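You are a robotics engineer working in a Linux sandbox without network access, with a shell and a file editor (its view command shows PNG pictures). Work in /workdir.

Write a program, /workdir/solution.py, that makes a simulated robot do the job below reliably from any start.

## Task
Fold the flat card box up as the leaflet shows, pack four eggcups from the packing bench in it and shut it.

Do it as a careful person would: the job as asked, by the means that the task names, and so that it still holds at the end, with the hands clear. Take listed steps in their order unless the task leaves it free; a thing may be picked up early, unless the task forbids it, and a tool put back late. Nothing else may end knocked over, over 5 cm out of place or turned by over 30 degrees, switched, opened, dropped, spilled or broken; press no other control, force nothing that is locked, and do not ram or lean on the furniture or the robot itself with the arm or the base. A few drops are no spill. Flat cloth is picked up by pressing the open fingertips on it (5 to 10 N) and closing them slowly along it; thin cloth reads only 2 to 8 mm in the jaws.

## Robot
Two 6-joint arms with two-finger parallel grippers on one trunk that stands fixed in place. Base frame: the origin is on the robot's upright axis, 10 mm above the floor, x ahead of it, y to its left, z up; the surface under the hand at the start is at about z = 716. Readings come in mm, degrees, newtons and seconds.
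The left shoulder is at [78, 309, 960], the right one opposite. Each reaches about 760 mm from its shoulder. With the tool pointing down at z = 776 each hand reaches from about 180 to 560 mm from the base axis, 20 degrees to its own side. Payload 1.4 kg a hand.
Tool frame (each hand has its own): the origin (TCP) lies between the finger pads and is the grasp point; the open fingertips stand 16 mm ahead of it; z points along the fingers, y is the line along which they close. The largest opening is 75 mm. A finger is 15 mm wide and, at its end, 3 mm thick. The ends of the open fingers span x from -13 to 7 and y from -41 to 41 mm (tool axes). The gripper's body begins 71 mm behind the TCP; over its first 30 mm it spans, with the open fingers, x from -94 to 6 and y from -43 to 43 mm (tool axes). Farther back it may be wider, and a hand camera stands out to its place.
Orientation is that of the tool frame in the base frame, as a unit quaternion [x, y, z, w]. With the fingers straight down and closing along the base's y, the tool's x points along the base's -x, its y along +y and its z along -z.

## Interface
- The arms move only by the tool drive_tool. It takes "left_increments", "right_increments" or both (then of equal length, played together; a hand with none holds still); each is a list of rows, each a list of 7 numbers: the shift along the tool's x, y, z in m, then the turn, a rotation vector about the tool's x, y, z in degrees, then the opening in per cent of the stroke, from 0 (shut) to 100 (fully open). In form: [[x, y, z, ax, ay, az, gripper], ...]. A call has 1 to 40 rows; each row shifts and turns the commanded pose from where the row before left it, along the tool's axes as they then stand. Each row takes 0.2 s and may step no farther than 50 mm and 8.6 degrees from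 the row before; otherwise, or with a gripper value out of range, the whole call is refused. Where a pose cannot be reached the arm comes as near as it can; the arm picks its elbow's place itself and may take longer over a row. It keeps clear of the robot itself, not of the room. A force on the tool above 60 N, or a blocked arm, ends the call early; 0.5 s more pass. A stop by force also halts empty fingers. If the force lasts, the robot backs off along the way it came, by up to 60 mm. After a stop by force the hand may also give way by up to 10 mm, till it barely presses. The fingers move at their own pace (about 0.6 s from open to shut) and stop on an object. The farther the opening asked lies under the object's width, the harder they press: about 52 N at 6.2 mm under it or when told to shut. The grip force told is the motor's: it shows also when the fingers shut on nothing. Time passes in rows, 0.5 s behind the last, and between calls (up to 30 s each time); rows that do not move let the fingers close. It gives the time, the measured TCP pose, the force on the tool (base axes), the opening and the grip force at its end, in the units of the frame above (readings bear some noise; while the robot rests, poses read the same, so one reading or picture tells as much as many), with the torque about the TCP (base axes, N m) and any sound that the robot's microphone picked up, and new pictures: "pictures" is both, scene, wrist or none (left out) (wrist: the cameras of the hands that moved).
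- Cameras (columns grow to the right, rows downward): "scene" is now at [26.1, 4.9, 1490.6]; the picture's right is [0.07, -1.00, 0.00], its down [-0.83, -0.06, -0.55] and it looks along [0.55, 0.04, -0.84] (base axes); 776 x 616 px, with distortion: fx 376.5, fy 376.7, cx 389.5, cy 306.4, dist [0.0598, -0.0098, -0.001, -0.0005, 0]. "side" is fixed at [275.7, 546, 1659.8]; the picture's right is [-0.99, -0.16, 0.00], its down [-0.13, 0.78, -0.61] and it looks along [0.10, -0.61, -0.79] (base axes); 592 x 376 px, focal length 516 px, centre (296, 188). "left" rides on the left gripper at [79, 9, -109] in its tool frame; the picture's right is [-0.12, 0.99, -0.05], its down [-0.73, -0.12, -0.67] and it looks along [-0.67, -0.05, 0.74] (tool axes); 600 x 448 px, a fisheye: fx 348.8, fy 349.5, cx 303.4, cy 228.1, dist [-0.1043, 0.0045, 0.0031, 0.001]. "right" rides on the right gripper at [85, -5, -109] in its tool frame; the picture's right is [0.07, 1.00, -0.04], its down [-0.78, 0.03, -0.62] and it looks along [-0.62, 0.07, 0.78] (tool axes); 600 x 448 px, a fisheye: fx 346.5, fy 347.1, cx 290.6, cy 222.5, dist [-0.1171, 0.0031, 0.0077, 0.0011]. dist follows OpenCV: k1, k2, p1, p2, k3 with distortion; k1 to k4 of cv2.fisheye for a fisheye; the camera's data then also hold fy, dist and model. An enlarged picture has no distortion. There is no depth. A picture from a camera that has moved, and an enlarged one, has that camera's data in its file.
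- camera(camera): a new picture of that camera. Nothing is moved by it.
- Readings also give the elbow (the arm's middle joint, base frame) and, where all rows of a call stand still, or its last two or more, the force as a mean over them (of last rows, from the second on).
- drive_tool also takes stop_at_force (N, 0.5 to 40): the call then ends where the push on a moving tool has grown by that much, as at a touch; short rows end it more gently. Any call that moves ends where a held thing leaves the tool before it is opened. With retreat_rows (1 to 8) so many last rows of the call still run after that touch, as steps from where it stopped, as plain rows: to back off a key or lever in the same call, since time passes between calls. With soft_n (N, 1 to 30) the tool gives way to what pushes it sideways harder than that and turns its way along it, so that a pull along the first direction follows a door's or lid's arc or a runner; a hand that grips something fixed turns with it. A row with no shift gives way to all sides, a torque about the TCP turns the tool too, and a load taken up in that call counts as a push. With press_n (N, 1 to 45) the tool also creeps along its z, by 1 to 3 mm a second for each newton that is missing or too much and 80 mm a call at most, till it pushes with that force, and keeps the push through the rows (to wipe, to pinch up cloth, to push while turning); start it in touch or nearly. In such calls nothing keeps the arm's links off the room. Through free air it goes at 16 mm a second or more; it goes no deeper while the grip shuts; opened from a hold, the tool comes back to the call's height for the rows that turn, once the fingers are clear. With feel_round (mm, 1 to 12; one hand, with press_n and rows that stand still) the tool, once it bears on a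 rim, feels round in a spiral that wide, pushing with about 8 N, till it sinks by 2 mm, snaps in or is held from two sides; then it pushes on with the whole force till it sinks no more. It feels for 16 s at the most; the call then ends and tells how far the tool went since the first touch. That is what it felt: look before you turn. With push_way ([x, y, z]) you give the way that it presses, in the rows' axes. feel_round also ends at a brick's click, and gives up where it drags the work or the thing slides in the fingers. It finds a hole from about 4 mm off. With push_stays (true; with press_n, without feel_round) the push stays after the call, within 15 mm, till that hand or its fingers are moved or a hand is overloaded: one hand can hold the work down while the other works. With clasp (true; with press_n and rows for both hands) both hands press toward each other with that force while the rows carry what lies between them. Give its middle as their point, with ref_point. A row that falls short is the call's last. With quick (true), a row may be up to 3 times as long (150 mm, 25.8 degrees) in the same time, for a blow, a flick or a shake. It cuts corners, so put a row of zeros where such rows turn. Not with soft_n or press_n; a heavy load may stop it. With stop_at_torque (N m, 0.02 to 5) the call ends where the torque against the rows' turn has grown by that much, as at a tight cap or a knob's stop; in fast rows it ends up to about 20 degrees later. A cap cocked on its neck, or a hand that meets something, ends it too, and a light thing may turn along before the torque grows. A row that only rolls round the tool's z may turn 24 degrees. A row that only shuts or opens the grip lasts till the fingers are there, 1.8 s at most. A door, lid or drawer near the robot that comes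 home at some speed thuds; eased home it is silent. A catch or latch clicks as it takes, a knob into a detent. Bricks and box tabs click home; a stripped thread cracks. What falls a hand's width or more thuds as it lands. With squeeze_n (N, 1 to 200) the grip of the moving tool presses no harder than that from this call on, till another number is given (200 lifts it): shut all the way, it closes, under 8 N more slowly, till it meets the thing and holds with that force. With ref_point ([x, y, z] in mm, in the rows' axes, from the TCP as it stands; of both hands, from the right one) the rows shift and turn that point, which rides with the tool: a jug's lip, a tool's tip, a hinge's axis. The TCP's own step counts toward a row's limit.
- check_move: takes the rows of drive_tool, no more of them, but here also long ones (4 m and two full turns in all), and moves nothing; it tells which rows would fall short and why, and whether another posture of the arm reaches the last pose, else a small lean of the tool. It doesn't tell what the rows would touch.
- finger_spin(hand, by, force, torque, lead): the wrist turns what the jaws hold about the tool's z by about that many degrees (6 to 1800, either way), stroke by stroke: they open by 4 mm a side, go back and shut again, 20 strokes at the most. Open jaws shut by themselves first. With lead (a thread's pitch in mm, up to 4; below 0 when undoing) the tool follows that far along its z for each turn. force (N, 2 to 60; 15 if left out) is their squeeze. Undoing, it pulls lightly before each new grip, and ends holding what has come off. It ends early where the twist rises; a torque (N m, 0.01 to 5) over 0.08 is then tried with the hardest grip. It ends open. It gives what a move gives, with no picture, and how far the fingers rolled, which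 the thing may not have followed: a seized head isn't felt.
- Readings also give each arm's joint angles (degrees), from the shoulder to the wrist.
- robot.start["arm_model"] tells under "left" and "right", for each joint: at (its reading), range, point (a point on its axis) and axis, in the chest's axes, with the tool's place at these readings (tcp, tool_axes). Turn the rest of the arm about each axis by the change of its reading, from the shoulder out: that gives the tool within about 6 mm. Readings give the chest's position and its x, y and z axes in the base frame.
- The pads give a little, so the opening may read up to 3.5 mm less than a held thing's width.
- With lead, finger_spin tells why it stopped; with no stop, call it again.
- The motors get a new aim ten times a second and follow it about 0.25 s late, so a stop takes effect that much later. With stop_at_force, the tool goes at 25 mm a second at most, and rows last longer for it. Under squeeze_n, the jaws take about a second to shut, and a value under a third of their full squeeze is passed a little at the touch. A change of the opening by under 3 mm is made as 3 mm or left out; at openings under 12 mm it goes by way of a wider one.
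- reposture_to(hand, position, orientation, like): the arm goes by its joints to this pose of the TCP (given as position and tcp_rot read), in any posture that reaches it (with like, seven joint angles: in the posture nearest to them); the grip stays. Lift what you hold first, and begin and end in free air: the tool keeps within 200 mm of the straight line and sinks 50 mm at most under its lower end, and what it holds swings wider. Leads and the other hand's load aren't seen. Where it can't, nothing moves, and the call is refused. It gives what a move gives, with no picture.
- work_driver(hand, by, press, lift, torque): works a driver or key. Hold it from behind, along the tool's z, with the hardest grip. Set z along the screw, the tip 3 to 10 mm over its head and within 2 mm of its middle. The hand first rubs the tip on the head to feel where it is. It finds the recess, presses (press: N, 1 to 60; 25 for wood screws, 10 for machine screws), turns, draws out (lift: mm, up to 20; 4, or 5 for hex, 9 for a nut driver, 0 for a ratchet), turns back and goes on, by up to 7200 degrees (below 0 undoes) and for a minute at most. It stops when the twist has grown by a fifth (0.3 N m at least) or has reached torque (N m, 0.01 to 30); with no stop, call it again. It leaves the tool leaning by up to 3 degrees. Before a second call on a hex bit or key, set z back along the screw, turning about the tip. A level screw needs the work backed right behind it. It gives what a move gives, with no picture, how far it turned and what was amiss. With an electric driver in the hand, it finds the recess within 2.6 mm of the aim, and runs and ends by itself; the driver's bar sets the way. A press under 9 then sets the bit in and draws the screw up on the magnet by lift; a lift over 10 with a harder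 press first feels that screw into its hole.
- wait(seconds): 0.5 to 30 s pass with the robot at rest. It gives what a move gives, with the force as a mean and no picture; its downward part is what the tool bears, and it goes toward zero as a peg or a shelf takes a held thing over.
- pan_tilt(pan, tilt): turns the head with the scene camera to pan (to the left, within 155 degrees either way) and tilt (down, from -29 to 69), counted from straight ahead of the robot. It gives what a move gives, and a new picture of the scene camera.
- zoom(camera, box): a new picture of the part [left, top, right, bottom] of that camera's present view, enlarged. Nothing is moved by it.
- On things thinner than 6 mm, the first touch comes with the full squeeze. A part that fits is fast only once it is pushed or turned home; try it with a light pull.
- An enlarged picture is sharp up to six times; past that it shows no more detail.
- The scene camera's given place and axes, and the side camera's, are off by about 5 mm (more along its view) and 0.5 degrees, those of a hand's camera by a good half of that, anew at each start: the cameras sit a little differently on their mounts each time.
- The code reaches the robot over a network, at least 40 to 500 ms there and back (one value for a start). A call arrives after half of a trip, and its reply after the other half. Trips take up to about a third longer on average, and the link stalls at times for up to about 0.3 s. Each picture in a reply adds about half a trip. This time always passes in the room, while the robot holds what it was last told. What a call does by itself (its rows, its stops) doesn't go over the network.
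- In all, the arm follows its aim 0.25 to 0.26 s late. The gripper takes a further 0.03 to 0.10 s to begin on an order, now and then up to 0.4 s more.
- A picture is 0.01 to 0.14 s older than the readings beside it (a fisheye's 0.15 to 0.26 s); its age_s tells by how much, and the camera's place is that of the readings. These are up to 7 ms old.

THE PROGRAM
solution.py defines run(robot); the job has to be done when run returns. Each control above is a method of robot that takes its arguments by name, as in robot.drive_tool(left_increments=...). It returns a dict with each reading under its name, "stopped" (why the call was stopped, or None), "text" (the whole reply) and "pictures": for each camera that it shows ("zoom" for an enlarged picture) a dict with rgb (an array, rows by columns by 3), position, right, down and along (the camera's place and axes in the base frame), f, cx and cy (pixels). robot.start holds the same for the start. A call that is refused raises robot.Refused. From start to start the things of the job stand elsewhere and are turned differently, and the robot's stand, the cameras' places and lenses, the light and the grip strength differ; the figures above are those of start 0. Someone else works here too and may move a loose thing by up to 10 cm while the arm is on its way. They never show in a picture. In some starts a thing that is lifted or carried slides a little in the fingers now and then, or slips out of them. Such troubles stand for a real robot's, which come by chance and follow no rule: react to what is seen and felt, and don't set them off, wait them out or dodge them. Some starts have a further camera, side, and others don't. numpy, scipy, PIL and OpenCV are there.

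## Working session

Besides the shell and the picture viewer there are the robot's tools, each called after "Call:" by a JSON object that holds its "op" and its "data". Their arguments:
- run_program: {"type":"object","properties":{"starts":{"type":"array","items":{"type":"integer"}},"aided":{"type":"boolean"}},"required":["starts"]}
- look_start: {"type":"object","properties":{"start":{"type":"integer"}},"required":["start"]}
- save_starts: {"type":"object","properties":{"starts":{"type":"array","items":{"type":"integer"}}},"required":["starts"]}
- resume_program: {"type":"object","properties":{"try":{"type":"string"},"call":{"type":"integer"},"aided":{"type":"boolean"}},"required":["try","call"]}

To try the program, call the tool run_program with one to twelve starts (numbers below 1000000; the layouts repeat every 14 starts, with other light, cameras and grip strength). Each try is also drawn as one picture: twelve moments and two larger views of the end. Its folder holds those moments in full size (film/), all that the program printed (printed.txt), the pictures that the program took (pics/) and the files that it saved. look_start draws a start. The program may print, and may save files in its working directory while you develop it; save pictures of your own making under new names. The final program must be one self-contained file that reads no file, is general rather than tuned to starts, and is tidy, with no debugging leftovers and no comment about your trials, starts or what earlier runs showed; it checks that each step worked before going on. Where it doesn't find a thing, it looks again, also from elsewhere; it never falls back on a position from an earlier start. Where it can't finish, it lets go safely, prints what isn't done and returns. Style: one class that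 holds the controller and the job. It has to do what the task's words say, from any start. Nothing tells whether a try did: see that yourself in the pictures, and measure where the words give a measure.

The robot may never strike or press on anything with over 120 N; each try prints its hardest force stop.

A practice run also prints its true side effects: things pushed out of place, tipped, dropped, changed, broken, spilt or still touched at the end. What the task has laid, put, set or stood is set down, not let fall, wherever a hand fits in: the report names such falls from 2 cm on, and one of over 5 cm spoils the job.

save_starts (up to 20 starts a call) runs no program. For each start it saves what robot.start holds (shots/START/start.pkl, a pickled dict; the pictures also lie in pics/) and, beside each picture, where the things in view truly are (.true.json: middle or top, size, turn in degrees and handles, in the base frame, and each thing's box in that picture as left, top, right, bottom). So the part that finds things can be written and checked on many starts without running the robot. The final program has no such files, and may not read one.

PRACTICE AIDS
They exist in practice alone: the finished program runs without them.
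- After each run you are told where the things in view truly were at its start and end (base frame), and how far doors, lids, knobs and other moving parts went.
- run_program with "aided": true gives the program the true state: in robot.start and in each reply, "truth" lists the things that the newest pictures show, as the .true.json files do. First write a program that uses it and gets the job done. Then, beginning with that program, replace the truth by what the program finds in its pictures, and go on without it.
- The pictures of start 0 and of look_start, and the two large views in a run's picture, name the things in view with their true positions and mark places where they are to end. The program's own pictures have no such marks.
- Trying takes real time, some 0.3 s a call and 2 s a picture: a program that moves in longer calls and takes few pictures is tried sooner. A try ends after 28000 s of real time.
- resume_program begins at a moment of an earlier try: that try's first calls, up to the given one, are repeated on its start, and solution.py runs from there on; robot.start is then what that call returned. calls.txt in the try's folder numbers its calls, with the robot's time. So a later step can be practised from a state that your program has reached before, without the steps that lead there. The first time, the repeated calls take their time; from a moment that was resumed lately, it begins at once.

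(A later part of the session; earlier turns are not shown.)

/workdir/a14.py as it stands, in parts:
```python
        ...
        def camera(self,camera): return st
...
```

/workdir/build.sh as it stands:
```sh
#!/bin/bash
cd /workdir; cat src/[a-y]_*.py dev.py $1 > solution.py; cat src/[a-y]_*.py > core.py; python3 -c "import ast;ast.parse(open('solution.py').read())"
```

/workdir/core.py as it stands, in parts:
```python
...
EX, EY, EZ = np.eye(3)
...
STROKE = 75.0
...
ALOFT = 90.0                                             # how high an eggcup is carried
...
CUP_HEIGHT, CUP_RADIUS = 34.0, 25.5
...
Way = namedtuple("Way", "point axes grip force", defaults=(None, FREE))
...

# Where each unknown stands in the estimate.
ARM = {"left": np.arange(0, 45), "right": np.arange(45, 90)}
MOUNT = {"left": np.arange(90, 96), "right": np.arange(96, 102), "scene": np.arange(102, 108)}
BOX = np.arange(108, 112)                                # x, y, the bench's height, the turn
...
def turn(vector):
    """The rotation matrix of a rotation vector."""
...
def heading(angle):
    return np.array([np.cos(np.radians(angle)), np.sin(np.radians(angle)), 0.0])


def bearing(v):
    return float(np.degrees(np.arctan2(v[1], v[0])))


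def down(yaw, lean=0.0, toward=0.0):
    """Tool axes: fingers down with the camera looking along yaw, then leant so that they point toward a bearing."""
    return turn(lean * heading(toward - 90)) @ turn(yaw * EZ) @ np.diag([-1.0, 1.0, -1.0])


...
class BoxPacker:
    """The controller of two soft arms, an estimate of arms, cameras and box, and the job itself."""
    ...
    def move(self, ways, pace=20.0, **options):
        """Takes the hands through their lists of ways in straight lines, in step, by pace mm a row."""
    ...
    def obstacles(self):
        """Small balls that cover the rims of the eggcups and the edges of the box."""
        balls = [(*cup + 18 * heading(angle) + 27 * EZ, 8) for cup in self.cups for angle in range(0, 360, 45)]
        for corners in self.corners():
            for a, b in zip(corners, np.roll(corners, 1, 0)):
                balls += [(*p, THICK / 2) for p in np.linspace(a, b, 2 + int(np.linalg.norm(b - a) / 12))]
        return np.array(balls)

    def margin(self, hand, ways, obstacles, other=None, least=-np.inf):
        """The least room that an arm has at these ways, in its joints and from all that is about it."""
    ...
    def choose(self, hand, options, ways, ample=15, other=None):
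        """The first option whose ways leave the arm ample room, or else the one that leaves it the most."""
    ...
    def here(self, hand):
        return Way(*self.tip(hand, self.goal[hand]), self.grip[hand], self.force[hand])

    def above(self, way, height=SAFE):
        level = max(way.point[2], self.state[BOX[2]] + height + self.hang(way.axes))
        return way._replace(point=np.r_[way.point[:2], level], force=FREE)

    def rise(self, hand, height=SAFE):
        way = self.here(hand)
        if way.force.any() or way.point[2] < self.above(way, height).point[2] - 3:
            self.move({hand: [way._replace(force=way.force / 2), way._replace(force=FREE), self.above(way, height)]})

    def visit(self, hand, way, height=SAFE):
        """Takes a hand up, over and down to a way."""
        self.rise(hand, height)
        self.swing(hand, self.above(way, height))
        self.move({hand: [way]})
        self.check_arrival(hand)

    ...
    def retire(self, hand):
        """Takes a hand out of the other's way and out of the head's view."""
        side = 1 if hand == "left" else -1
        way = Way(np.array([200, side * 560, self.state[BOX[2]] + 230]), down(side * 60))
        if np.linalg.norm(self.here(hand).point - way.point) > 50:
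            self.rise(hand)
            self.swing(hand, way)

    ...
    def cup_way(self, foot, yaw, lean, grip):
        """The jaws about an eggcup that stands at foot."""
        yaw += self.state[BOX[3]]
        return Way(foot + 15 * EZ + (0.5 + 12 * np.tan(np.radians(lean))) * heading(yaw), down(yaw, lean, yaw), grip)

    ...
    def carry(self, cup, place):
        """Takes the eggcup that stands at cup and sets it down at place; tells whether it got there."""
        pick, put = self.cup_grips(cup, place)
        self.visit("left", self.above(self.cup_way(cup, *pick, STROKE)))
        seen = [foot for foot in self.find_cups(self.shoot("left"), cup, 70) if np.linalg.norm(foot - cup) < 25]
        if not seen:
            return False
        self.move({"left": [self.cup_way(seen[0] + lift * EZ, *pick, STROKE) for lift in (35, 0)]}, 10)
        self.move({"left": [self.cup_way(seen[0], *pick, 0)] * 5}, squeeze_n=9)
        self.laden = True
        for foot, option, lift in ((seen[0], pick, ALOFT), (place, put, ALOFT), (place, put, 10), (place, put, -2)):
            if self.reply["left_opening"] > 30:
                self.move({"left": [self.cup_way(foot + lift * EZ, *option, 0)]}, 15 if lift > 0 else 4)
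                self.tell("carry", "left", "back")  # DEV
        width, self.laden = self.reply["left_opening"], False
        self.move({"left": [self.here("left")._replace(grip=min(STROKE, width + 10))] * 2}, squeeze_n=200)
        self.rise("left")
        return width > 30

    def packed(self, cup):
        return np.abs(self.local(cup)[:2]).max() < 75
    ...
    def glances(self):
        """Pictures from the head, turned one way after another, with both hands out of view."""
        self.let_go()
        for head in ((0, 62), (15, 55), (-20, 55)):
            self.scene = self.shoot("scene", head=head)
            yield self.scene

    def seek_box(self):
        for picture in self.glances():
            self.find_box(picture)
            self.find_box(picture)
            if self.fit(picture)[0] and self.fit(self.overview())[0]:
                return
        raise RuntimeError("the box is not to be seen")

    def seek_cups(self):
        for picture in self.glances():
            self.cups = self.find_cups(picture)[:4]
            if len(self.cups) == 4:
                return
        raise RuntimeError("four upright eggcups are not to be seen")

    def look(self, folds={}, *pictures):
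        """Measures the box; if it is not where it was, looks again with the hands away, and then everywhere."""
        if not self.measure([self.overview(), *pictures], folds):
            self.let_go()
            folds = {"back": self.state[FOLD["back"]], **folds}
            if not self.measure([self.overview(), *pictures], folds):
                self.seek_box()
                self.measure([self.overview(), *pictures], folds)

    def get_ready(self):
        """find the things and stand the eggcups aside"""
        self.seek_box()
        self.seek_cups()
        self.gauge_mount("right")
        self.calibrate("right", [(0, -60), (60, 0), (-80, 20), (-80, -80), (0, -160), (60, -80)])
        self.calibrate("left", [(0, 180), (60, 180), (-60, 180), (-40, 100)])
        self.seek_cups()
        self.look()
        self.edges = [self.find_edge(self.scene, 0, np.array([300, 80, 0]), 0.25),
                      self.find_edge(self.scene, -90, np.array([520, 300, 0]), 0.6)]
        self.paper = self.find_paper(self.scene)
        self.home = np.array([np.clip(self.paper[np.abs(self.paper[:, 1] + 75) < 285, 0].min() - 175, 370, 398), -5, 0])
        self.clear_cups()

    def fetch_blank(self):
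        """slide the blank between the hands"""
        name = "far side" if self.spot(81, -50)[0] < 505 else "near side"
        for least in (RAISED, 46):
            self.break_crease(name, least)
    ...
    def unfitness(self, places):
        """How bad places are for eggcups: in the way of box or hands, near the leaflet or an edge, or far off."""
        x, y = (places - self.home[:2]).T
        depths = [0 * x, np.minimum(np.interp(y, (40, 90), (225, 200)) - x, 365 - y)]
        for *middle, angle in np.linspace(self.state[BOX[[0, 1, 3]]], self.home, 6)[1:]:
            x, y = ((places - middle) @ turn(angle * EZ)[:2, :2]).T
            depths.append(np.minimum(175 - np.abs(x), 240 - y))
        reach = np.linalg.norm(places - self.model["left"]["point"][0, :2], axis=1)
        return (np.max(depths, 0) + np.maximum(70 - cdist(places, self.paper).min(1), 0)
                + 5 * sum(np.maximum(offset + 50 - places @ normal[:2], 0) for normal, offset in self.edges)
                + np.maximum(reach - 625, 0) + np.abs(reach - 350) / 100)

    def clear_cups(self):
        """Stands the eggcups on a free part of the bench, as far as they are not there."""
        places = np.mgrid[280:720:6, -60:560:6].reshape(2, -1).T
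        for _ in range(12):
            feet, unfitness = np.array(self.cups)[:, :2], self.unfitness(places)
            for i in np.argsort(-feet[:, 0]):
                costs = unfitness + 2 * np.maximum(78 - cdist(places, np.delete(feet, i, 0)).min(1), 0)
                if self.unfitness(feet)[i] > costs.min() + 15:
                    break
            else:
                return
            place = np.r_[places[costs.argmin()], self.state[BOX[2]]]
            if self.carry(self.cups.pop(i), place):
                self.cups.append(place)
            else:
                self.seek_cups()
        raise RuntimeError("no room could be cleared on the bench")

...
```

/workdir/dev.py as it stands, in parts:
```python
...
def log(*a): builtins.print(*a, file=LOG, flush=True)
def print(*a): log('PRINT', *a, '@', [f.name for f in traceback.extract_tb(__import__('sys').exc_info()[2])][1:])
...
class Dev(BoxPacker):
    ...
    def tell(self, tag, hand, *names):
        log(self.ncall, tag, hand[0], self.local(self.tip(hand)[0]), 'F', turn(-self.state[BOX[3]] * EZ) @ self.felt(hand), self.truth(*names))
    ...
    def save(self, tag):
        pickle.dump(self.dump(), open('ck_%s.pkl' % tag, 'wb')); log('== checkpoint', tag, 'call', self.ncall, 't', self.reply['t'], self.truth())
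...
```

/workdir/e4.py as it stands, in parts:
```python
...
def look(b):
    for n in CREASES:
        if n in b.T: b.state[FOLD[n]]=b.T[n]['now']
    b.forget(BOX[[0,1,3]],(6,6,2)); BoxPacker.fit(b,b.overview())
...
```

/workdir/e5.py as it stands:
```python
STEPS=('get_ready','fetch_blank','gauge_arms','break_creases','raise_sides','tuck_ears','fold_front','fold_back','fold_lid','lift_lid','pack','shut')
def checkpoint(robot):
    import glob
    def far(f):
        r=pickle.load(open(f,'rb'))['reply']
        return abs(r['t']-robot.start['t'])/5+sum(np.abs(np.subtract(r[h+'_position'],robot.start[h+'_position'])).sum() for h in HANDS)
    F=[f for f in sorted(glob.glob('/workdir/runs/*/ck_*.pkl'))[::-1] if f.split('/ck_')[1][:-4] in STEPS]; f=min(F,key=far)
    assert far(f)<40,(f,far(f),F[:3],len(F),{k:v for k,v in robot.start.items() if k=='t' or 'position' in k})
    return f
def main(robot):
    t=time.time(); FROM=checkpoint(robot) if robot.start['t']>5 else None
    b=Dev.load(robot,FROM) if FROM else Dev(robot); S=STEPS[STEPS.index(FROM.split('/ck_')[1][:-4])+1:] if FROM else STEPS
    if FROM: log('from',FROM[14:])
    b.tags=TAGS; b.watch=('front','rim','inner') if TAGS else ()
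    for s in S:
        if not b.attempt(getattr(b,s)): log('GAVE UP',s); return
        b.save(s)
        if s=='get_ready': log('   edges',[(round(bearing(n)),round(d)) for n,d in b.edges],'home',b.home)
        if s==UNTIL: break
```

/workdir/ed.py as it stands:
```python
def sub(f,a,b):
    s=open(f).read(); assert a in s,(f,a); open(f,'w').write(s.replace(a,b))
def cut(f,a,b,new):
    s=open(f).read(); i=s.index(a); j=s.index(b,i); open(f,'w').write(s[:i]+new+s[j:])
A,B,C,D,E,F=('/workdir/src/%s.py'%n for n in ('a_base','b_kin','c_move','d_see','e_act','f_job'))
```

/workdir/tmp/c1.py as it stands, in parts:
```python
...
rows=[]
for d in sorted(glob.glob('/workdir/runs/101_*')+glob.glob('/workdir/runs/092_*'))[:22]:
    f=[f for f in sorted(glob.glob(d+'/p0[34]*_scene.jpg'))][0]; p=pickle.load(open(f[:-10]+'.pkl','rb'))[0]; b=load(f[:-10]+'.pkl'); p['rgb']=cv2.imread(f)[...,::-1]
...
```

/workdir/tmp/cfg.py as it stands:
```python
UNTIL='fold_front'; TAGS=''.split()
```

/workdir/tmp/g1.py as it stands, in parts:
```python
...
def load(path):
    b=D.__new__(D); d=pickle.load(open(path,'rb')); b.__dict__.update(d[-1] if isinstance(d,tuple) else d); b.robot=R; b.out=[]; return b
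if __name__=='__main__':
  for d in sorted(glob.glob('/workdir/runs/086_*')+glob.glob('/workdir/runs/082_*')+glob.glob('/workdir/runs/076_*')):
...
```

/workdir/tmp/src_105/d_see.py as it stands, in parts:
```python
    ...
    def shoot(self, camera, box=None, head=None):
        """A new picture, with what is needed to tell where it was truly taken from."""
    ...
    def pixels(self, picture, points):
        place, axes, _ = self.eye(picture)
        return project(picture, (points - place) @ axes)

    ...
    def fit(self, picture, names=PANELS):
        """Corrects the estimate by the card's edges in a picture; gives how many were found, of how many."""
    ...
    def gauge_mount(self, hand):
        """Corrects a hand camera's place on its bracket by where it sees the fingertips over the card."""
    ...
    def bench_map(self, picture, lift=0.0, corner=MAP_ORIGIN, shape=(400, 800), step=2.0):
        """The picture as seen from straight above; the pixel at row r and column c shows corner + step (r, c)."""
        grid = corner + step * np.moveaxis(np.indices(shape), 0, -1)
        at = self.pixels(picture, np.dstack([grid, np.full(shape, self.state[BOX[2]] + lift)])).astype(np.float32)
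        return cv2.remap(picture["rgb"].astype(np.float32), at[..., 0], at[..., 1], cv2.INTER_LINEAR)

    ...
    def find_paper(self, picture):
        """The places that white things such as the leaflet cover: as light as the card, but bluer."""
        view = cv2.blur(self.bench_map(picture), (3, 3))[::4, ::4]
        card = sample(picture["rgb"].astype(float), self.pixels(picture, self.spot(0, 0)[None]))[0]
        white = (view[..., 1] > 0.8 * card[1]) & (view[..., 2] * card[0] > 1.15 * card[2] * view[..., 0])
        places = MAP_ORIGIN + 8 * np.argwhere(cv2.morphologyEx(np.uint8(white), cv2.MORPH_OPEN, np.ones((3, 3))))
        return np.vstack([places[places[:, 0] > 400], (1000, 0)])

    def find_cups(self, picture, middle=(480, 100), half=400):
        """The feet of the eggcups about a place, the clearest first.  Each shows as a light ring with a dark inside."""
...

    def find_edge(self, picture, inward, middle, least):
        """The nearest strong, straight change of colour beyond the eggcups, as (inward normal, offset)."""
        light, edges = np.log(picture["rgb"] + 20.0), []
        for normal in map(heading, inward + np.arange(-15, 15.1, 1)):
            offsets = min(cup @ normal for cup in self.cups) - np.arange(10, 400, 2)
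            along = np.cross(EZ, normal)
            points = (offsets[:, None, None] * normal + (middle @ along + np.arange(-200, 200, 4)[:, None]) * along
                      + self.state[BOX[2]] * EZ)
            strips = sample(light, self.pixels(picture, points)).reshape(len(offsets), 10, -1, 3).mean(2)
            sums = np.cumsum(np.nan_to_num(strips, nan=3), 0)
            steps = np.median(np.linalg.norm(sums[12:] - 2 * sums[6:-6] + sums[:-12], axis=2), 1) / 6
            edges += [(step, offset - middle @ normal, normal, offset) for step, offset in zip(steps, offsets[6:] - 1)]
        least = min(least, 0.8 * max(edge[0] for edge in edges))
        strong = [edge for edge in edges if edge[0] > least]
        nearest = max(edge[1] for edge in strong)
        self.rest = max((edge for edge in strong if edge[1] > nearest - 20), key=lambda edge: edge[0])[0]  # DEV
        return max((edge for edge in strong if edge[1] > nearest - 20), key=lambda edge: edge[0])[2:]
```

View /workdir/tmp/a.png

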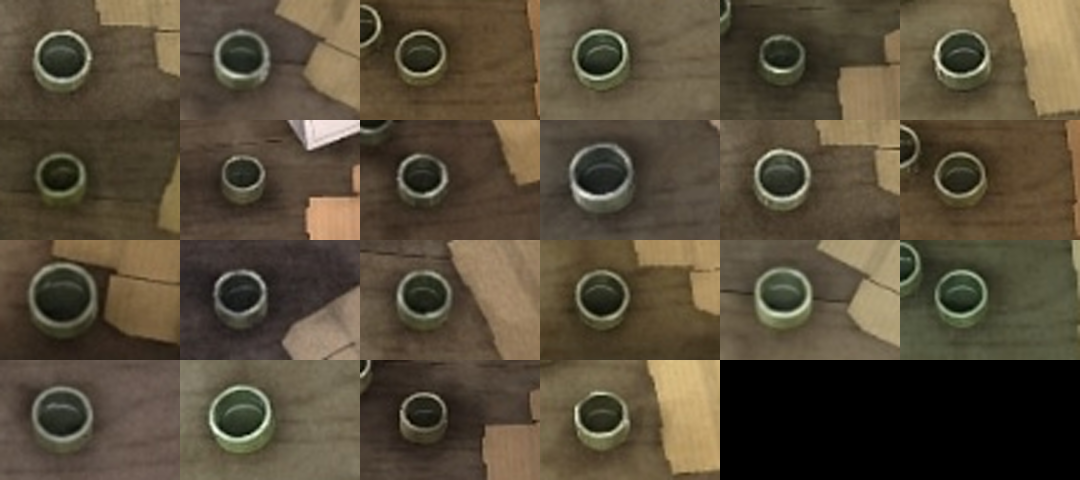

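```bash
cd /workdir && cat > tmp/ed2.py <<'EOF'
from ed import *
sub(D,'''    def find_edge(self, picture, inward, middle, least):''','''    def find_fallen_cup(self, picture, near, half):
        """Where an eggcup lies on its side, the bearing of its mouth, and how clearly it shows.

        Its glaze is greener than the bench and its foot is redder.
        """
        corner, eye = near[:2] - half, self.eye(picture)[0] - near
        places = corner + np.moveaxis(np.indices((2 * half, 2 * half)), 0, -1)
        free = np.all([places @ normal[:2] > offset - 20 for normal, offset in self.edges]
                      + [np.linalg.norm(places - cup[:2], axis=2) > 36 for cup in self.cups], 0)
        view = np.log(cv2.blur(self.bench_map(picture, CUP_RADIUS, corner, free.shape, 1.0), (3, 3)) + 10)
        red, green, blue = np.moveaxis(view - view[..., 1:2] - np.median((view - view[..., 1:2])[free], 0), 2, 0)
        glaze = np.float32(free * np.clip(green - red, -0.06, np.clip(0.3 + 1.5 * (green - blue), 0, 0.12)) / 0.12)
        fits = []
        for mouth in range(0, 360, 10):
            ring = np.array([turn(angle * heading(mouth)) @ EZ for angle in range(0, 360, 15)])
            shape = np.zeros((91, 91), np.float32)
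            for along in np.linspace(-0.5, 0.5, 70) * np.copysign(CUP_HEIGHT, eye @ heading(mouth)):
                disc = along * heading(mouth) + min(24.5, along + 35) * ring
                shadow = eye + (disc - eye) * eye[2] / (eye[2] - disc[:, 2:])
                cv2.fillPoly(shape, [np.int32(np.round(shadow[:, 1::-1])) + 45], 1 if along > -9 else -1)
            kernel = shape - cv2.GaussianBlur(shape, (0, 0), 7)
            _, score, _, at = cv2.minMaxLoc(cv2.filter2D(glaze, -1, kernel / np.sum(kernel * shape)))
            fits.append((places[at[::-1]], mouth, score))
        place, mouth, score = max(fits, key=lambda fit: fit[2])
        return np.r_[place, near[2]], mouth, score

    def find_edge(self, picture, inward, middle, least):''')
cut(E,'''        self.move({"left": [self.cup_way(seen[0] + lift''','''    def packed(self''','''        return self.transfer(self.cup_way(seen[0], *pick, STROKE), self.cup_way(place, *put, 0))

    def transfer(self, pick, put):
        """The left hand shuts on an eggcup at one way and lets go of it at another; tells whether it held it so long."""
        def over(way, lift, grip=0):
            return way._replace(point=way.point + lift * EZ, grip=grip)

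        self.move({"left": [over(pick, 35, pick.grip), pick]}, 10)
        self.move({"left": [over(pick, 0)] * 5}, squeeze_n=9)
        self.laden = True
        for way, lift in ((pick, ALOFT), (put, ALOFT), (put, 10), (put, -2)):
            if self.reply["left_opening"] > 30:
                self.move({"left": [over(way, lift)]}, 15 if lift > 0 else 4)
                self.tell("carry", "left", "back")  # DEV
        width, self.laden = self.reply["left_opening"], False
        self.move({"left": [self.here("left")._replace(grip=min(STROKE, width + 10))] * 2}, squeeze_n=200)
        self.rise("left")
        return width > 30

    def stand_up(self, middle, mouth, place):
        """Takes an eggcup that lies on its side and sets it down at place, as upright as the arm can turn it."""
        def pick(option):
            sense, lean, roll = option
            axes = turn(roll * heading(mouth)) @ down(mouth + 90 - 90 * sense, sense * lean, mouth)
            return Way(middle + 4 * axes[:, 2], axes, STROKE - abs(roll) / 3)

        def put(option):
            tilt, aside = option
            axes = down(ahead + aside, lean + sense * (90 - tilt), ahead + aside)
            return Way(place + min(18 + tilt / 4, 27) * EZ + 4 * axes[:, 2], axes, 60)

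        grips = sorted(product((1, -1), range(-40, 56, 10), (0, 15, -15, 30, -30)),
                       key=lambda grip: abs(grip[0] * (grip[1] - 10) + 45) + abs(grip[2]) / 3)
        sense, lean, _ = grip = self.choose("left", grips, lambda o: [pick(o), self.above(pick(o))], 3)
        ahead = bearing(place - self.model["left"]["point"][0])
        stand = self.choose("left", product(range(0, 91, 10), (0, -30, 30, -60, 60, -90, 90)),
                            lambda o: [put(o), self.above(put(o))], 3)
        self.visit("left", self.above(pick(grip)))
        seen, _, score = self.find_fallen_cup(self.shoot("left"), middle, 70)
        log("   fallen", middle, mouth, seen, _, score, grip, stand, place)  # DEV
        if score > 0.3 and np.linalg.norm(seen - middle) < 20:
            middle = seen
        self.transfer(pick(grip), put(stand))

''')
cut(F,'    def seek_cups(self):','    def look(self','''    def seek_cups(self):
        """Finds the four eggcups, and stands up one that has fallen over."""
        for _ in range(4):
            for picture in self.glances():
                self.cups = self.find_cups(picture)[:4]
                if len(self.cups) == 4:
                    return
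            self.cups = self.find_cups(next(self.glances()))
            near = self.find_fallen_cup(self.scene, np.array([450, 140, self.state[BOX[2]] + CUP_RADIUS]), 310)[0]
            close = self.shoot("scene", np.tile(self.pixels(self.scene, near), 2) + (-75, -60, 75, 60))
            middle, mouth, score = self.find_fallen_cup(close, near, 80)
            log("   seek", near, middle, mouth, score)  # DEV
            if score < 0.3:
                break
            room = np.min([cdist(PLACES, self.obstacles()[:, :2]).min(1),
                           *(PLACES @ normal[:2] - offset for normal, offset in self.edges)], 0)
            place = PLACES[np.argmax(np.minimum(room, 100) - np.abs(self.reach(PLACES) - 410) / 2)]
            self.stand_up(middle, mouth, np.r_[place, self.state[BOX[2]]])
        raise RuntimeError("four upright eggcups are not to be seen")

''')
sub(F,'''        self.seek_box()
        self.seek_cups()
        self.gauge_mount("right")''','''        self.seek_box()
        self.cups = self.find_cups(self.scene)[:4]
        self.gauge_mount("right")''')
sub(F,'''        self.seek_cups()
        self.look()
        self.edges = [self.find_edge(self.scene, 0, np.array([300, 80, 0]), 0.25),
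                      self.find_edge(self.scene, -90, np.array([520, 300, 0]), 0.6)]
        self.paper = self.find_paper(self.scene)
''','''        picture = next(self.glances())
        self.look()
        self.edges = [self.find_edge(picture, 0, np.array([300, 80, 0]), 0.25),
                      self.find_edge(picture, -90, np.array([520, 300, 0]), 0.6)]
        self.paper = self.find_paper(picture)
''')
sub(F,''', 370, 398), -5, 0])
        self.clear_cups()
''',''', 370, 398), -5, 0])
        self.seek_cups()
        self.clear_cups()

    def reach(self, places):
        return np.linalg.norm(places - self.model["left"]["point"][0, :2], axis=1)
''')
sub(F,'''        reach = np.linalg.norm(places - self.model["left"]["point"][0, :2], axis=1)
        return (np''','''        reach = self.reach(places)
        return (np''')
cut(F,'        places = np.mgrid[280:720:6','            if self.carry(','''        for _ in range(12):
            feet, unfitness = np.array(self.cups)[:, :2], self.unfitness(PLACES)
            for i in np.argsort(-feet[:, 0]):
                costs = unfitness + 2 * np.maximum(78 - cdist(PLACES, np.delete(feet, i, 0)).min(1), 0)
                if self.unfitness(feet)[i] > costs.min() + 15:
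                    break
            else:
                return
            place = np.r_[PLACES[costs.argmin()], self.state[BOX[2]]]
''')
sub(A,'''
# Where each unknown''','''PLACES = np.mgrid[280:720:6, -60:560:6].reshape(2, -1).T  # where an eggcup might be stood

# Where each unknown''')
EOF
./py tmp/ed2.py; grep -n "CUP_RADIUS" src/*.py | cut -c1-100; grep -n "self.cups" src/d_see.py
cat > e11.py <<'EOF'
def cups_true(b):
    r=b.robot.camera(camera='scene'); return [(t['centre'],t['tilt']) for t in r.get('truth',[]) if t['name']=='eggcup']
def main(robot):
    b=Dev(robot); b.tags=(); keep=b.clear_cups; b.clear_cups=lambda:None; b.get_ready(); del b.clear_cups; b.save('x_ready')
    rng=np.random.default_rng(int(b.cups[0][0]*100))
    for k in range(3):
        cup=b.cups.pop(int(np.argmin(np.abs(b.reach(np.array(b.cups)[:,:2])-480)))); ahead=bearing(cup-b.model['left']['point'][0])-b.state[BOX[3]]
        for lean,lean2 in [((55,-35),(-35,55))[k%2],(55,-35)]:
            W=lambda y:b.cup_way(cup,y,lean,STROKE); yaw=BoxPacker.choose(b,'left',ahead+np.array([0,-30,30,-60,60,-90,90,-105,105]),lambda y:[W(y),b.above(W(y))],4)
            if b.margin('left',[W(yaw)],b.obstacles())>0: break
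        O=b.obstacles()
        for _ in range(900):
            p=PLACES[rng.integers(len(PLACES))]; y=rng.uniform(-150,100); put=Way(np.r_[p,b.state[BOX[2]]+25],down(y,lean2,y),60)
            if cdist([p],O[:,:2]).min()>45 and cdist([p],b.paper).min()>80 and min(p@n[:2]-o for n,o in b.edges)>70 and b.margin('left',[put,b.above(put)],O)>4: break
        log('LAY',p,'mouth',round((y+(lean<0)*180)%360),_)
        try:
            b.visit('left',b.above(W(yaw))); b.transfer(W(yaw),put); b.shoot('left'); log('  true',cups_true(b)); b.retire('left'); b.save('x_lay%d'%k)
            b.seek_cups(); log('OK',cups_true(b))
        except RuntimeError as e: log('FAIL',e,cups_true(b)); break
EOF
./build.sh "e4.py tmp/cfg.py e5.py e11.py"
cat > tmp/c2.py <<'EOF'
import sys; sys.path.insert(0,'/workdir/tmp')
from g1 import *
import time
def pic(f):
    p=pickle.load(open(f[:f.rindex('_')]+'.pkl','rb'))[0]; b=load(f[:f.rindex('_')]+'.pkl'); p['rgb']=cv2.imread(f)[...,::-1]; return b,p
if __name__=='__main__':
  for f in ['/workdir/runs/101_start161/p071_scene.jpg']+[[f for f in sorted(glob.glob(d+'/p*_scene.jpg')) if int(f[-13:-10])>80 and pickle.load(open(f[:-10]+'.pkl','rb'))[0]['f']<500][0] for d in sorted(glob.glob('/workdir/runs/101_*'))[1:]]:
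    b,p=pic(f); b.cups=b.find_cups(p); t=time.time(); print(f[-22:],len(b.cups),b.find_fallen_cup(p,np.array([450,140,b.state[BOX[2]]+25]),310),round(time.time()-t,1))
EOF
./py tmp/c2.py
```

```text
src/a_base.py:35:CUP_HEIGHT, CUP_RADIUS = 34.0, 25.5
src/d_see.py:280:        view = np.log(cv2.blur(self.bench_map(picture, CUP_RADIUS, corner, free.sha
src/f_job.py:40:            near = self.find_fallen_cup(self.scene, np.array([450, 140, self.state[B
279:                      + [np.linalg.norm(places - cup[:2], axis=2) > 36 for cup in self.cups], 0)
301:            offsets = min(cup @ normal for cup in self.cups) - np.arange(10, 400, 2)
tart161/p071_scene.jpg 3 (array([246. , -75. , 758.1]), 220, 0.35969650745391846) 0.6
tart163/p388_scene.jpg 4 (array([377. , 412. , 756.2]), 100, 0.2973376214504242) 0.6
tart172/p282_scene.jpg 4 (array([261. , 421. , 745.5]), 260, 0.39415186643600464) 0.6
tart173/p302_scene.jpg 4 (array([241. , 402. , 743.3]), 90, 0.32917651534080505) 0.6
tart174/p318_scene.jpg 4 (array([ 676. , -113. ,  745.9]), 50, 0.29794904589653015) 0.6
tart175/p307_scene.jpg 4 (array([554. , 363. , 756.1]), 110, 0.2724876403808594) 0.6
tart176/p287_scene.jpg 4 (array([379. , 389. , 755.2]), 100, 0.27737662196159363) 0.6
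tart177/p348_scene.jpg 4 (array([ 712., -154.,  755.]), 50, 0.24918875098228455) 0.6
tart178/p305_scene.jpg 4 (array([448., 409., 760.]), 100, 0.35032331943511963) 0.6
tart179/p394_scene.jpg 4 (array([ 690., -152.,  758.]), 190, 0.22924621403217316) 0.6
tart180/p298_scene.jpg 4 (array([639. , 361. , 762.7]), 90, 0.36432135105133057) 0.6
tart181/p276_scene.jpg 4 (array([663. , 396. , 761.3]), 100, 0.292425274848938) 0.6
```

```bash
cd /workdir && cat > tmp/c3.py <<'EOF'
import sys; sys.path.insert(0,'/workdir/tmp')
from c2 import *
out=[]
for f in ['/workdir/runs/101_start161/p071_scene.jpg','/workdir/runs/101_start172/p282_scene.jpg']:
    b,p=pic(f); V=b.bench_map(p,25,np.array([140,-170]),(620,620),1.); v=np.log(cv2.blur(V,(3,3))+10); v=v-v[...,1:2]; v-=np.median(v[150:,:],(0,1))
    g=lambda x:np.dstack([np.clip(128+500*x,0,255)]*3)
    out.append(np.hstack([V[...,::-1],g(-v[...,0]),g(-v[...,2])]))
    if '161' in f: print((-v[90:126:4,80:116:4,0]*100).round(),(-v[90:126:8,80:116:4,2]*100).round(),sep='\n')
cv2.imwrite('/workdir/tmp/a.png',cv2.resize(np.vstack(out),None,fx=.6,fy=.6,interpolation=cv2.INTER_AREA))
EOF
./py tmp/c3.py
```

```text
[[-1.  2.  4.  8. 10. 11. 13. 11. 11.]
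 [ 1.  6. 12. 14. 14. 14. 14. 13. 13.]
 [ 3.  8. 14. 16. 15. 15. 14. 14. 14.]
 [ 6. 10. 14. 14. 14. 14. 14. 13. 13.]
 [ 9. 12. 14. 14. 13. 13. 14. 14. 12.]
 [12. 16. 16. 13. 11. 13. 16. 16. 12.]
 [13. 14. 14. 13. 13. 14. 15. 14. 10.]
 [14. 13. 13. 14. 15. 15. 14. 10.  6.]
 [13. 12. 12. 14. 15. 13.  9.  4. -1.]]
[[ 8.  9. 10. 11.  8.  8. -4. -1. -0.]
 [10. 11.  7.  1. -7. -4.  3.  4.  5.]
 [ 0. -0. -8. -8. -3. -3. -1.  2.  2.]
 [-6. -4.  2.  3.  3.  3. -3. -3. -2.]
 [ 0.  0.  3.  5.  7.  6.  4.  1.  2.]][ WARN:0@0.326] global loadsave.cpp:1063 imwrite_ Unsupported depth image for selected encoder is fallbacked to CV_8U.
```

View /workdir/tmp/a.png

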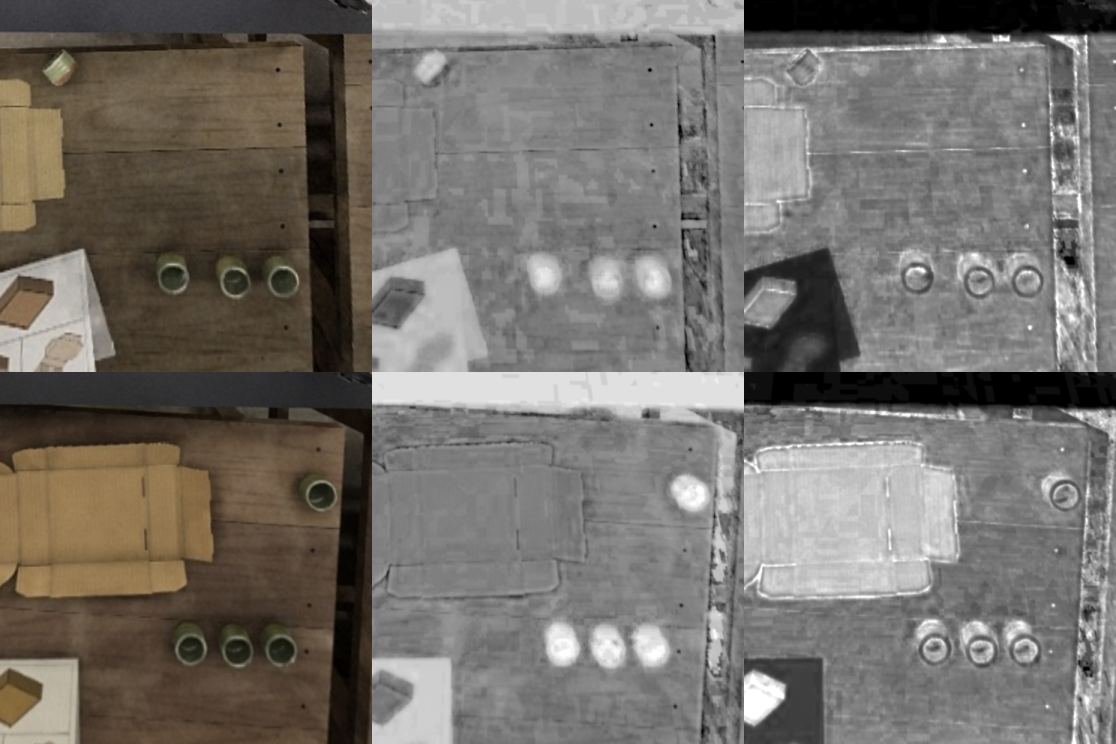

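```bash
cd /workdir && cat > tmp/ed3.py <<'EOF'
from ed import *
sub(D,'places @ normal[:2] > offset - 20 for','places @ normal[:2] > offset for')
sub(D,'axis=2) > 36 for cup','axis=2) > 38 for cup')
cut(D,'        red, green, blue = np.moveaxis(view','        fits = []\n        for mouth','''        tints = view[..., ::2] - view[..., 1:2]
        red, blue = np.moveaxis(tints - np.median(tints[free], 0), 2, 0) / 0.12
        glaze = np.float32(free * np.clip(-red, -0.5, np.clip(2 - 1.5 * blue, 0, 1)))
''')
sub(D,'1 if along > -9 else -1)','1 if along > -9 else -0.3)')
EOF
./py tmp/ed3.py; ./build.sh "e4.py tmp/cfg.py e5.py e11.py"; ./py tmp/c2.py
```

```text
tart161/p071_scene.jpg 3 (array([238. , -82. , 758.1]), 30, 0.4453584551811218) 0.6
tart163/p388_scene.jpg 4 (array([727. , 387. , 756.2]), 270, 0.2833126485347748) 0.6
tart172/p282_scene.jpg 4 (array([267. , 398. , 745.5]), 80, 0.3350257873535156) 0.6
tart173/p302_scene.jpg 4 (array([593. , -12. , 743.3]), 50, 0.3331853747367859) 0.6
tart174/p318_scene.jpg 4 (array([ 679. , -115. ,  745.9]), 50, 0.29808181524276733) 0.6
tart175/p307_scene.jpg 4 (array([686. , 336. , 756.1]), 270, 0.22658680379390717) 0.6
tart176/p287_scene.jpg 4 (array([740. , -96. , 755.2]), 330, 0.2819571793079376) 0.6
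tart177/p348_scene.jpg 4 (array([ 715., -159.,  755.]), 40, 0.22029322385787964) 0.6
tart178/p305_scene.jpg 4 (array([418., 386., 760.]), 90, 0.2942110002040863) 0.6
tart179/p394_scene.jpg 4 (array([ 747., -166.,  758.]), 280, 0.296885222196579) 0.6
tart180/p298_scene.jpg 4 (array([410. , 361. , 762.7]), 80, 0.3023430407047272) 0.6
tart181/p276_scene.jpg 4 (array([673. , 365. , 761.3]), 270, 0.25726449489593506) 0.6
```

```bash
cd /workdir && ./py - <<'EOF'
import sys; sys.path.insert(0,'/workdir/tmp')
from c2 import *
b,p=pic('/workdir/runs/101_start161/p071_scene.jpg'); print(b.edges,[np.array([248,-70,0])@n-o for n,o in b.edges])
EOF
sed -n '/def find_edge/,$p' src/d_see.py; grep -h edges runs/101_*/log.txt runs/092_start161/log.txt
```

```text
[(array([1., 0., 0.]), np.float64(233.67287479031705)), (array([ 0., -1.,  0.]), np.float64(-337.55064523753913))] [np.float64(11.73308554124364), np.float64(416.1630783110961)]
    def find_edge(self, picture, inward, middle, least):
        """The nearest strong, straight change of colour beyond the eggcups, as (inward normal, offset)."""
        light, edges = np.log(picture["rgb"] + 20.0), []
        for normal in map(heading, inward + np.arange(-15, 15.1, 1)):
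            offsets = min(cup @ normal for cup in self.cups) - np.arange(10, 400, 2)
            along = np.cross(EZ, normal)
            points = (offsets[:, None, None] * normal + (middle @ along + np.arange(-200, 200, 4)[:, None]) * along
                      + self.state[BOX[2]] * EZ)
            strips = sample(light, self.pixels(picture, points)).reshape(len(offsets), 10, -1, 3).mean(2)
            sums = np.cumsum(np.nan_to_num(strips, nan=3), 0)
            steps = np.median(np.linalg.norm(sums[12:] - 2 * sums[6:-6] + sums[:-12], axis=2), 1) / 6
            edges += [(step, offset - middle @ normal, normal, offset) for step, offset in zip(steps, offsets[6:] - 1)]
        least = min(least, 0.8 * max(edge[0] for edge in edges))
        strong = [edge for edge in edges if edge[0] > least]
        nearest = max(edge[1] for edge in strong)
        self.rest = max((edge for edge in strong if edge[1] > nearest - 20), key=lambda edge: edge[0])[0]  # DEV
        return max((edge for edge in strong if edge[1] > nearest - 20), key=lambda edge: edge[0])[2:]
   edges [(0, 268), (-89, -403)] home [398.  -5.   0.]
   edges [(-3, 219), (-94, -439)] home [398.  -5.   0.]
   edges [(-2, 219), (-85, -379)] home [370.  -5.   0.]
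   edges [(-4, 257), (-95, -358)] home [398.  -5.   0.]
   edges [(2, 230), (-88, -335)] home [398.  -5.   0.]
   edges [(-4, 218), (-95, -418)] home [398.  -5.   0.]
   edges [(0, 264), (-90, -407)] home [398.  -5.   0.]
   edges [(2, 251), (-88, -393)] home [398.  -5.   0.]
   edges [(-3, 259), (-93, -500)] home [398.  -5.   0.]
   edges [(-2, 284), (-93, -389)] home [398.  -5.   0.]
   edges [(4, 354), (-90, -391)] home [398.  -5.   0.]
   edges [(2, 234), (-88, -338)] home [398.  -5.   0.]
PRINT While trying to lift the blank's edges off the bench: the far wing does not stay folded @ ['break_creases', 'break_crease', 'fold']
PRINT While trying to lift the blank's edges off the bench: the far wing does not stay folded @ ['break_creases', 'break_crease', 'fold']
PRINT While trying to lift the blank's edges off the bench: the far wing does not stay folded @ ['break_creases', 'break_crease', 'fold']
```

```bash
cd /workdir && ./py - <<'EOF'
from ed import *
sub(D,'places @ normal[:2] > offset for normal, offset in self.edges]','places @ normal[:2] > offset - over for (normal, offset), over in zip(self.edges, (30, -5))]')
sub(F,'if score < 0.3:','if score < 0.42:')
sub(E,'if score > 0.3 and','if score > 0.42 and')
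EOF
./build.sh "e4.py tmp/cfg.py e5.py e11.py"; ./py tmp/c2.py | cut -c1-80 | head -3
```

```text
tart161/p071_scene.jpg 3 (array([239. , -82. , 758.1]), 40, 0.4732656180858612) 
tart163/p388_scene.jpg 4 (array([727. , 387. , 756.2]), 270, 0.2828620970249176)
tart172/p282_scene.jpg 4 (array([252. , 394. , 745.5]), 80, 0.3263673484325409) 
```

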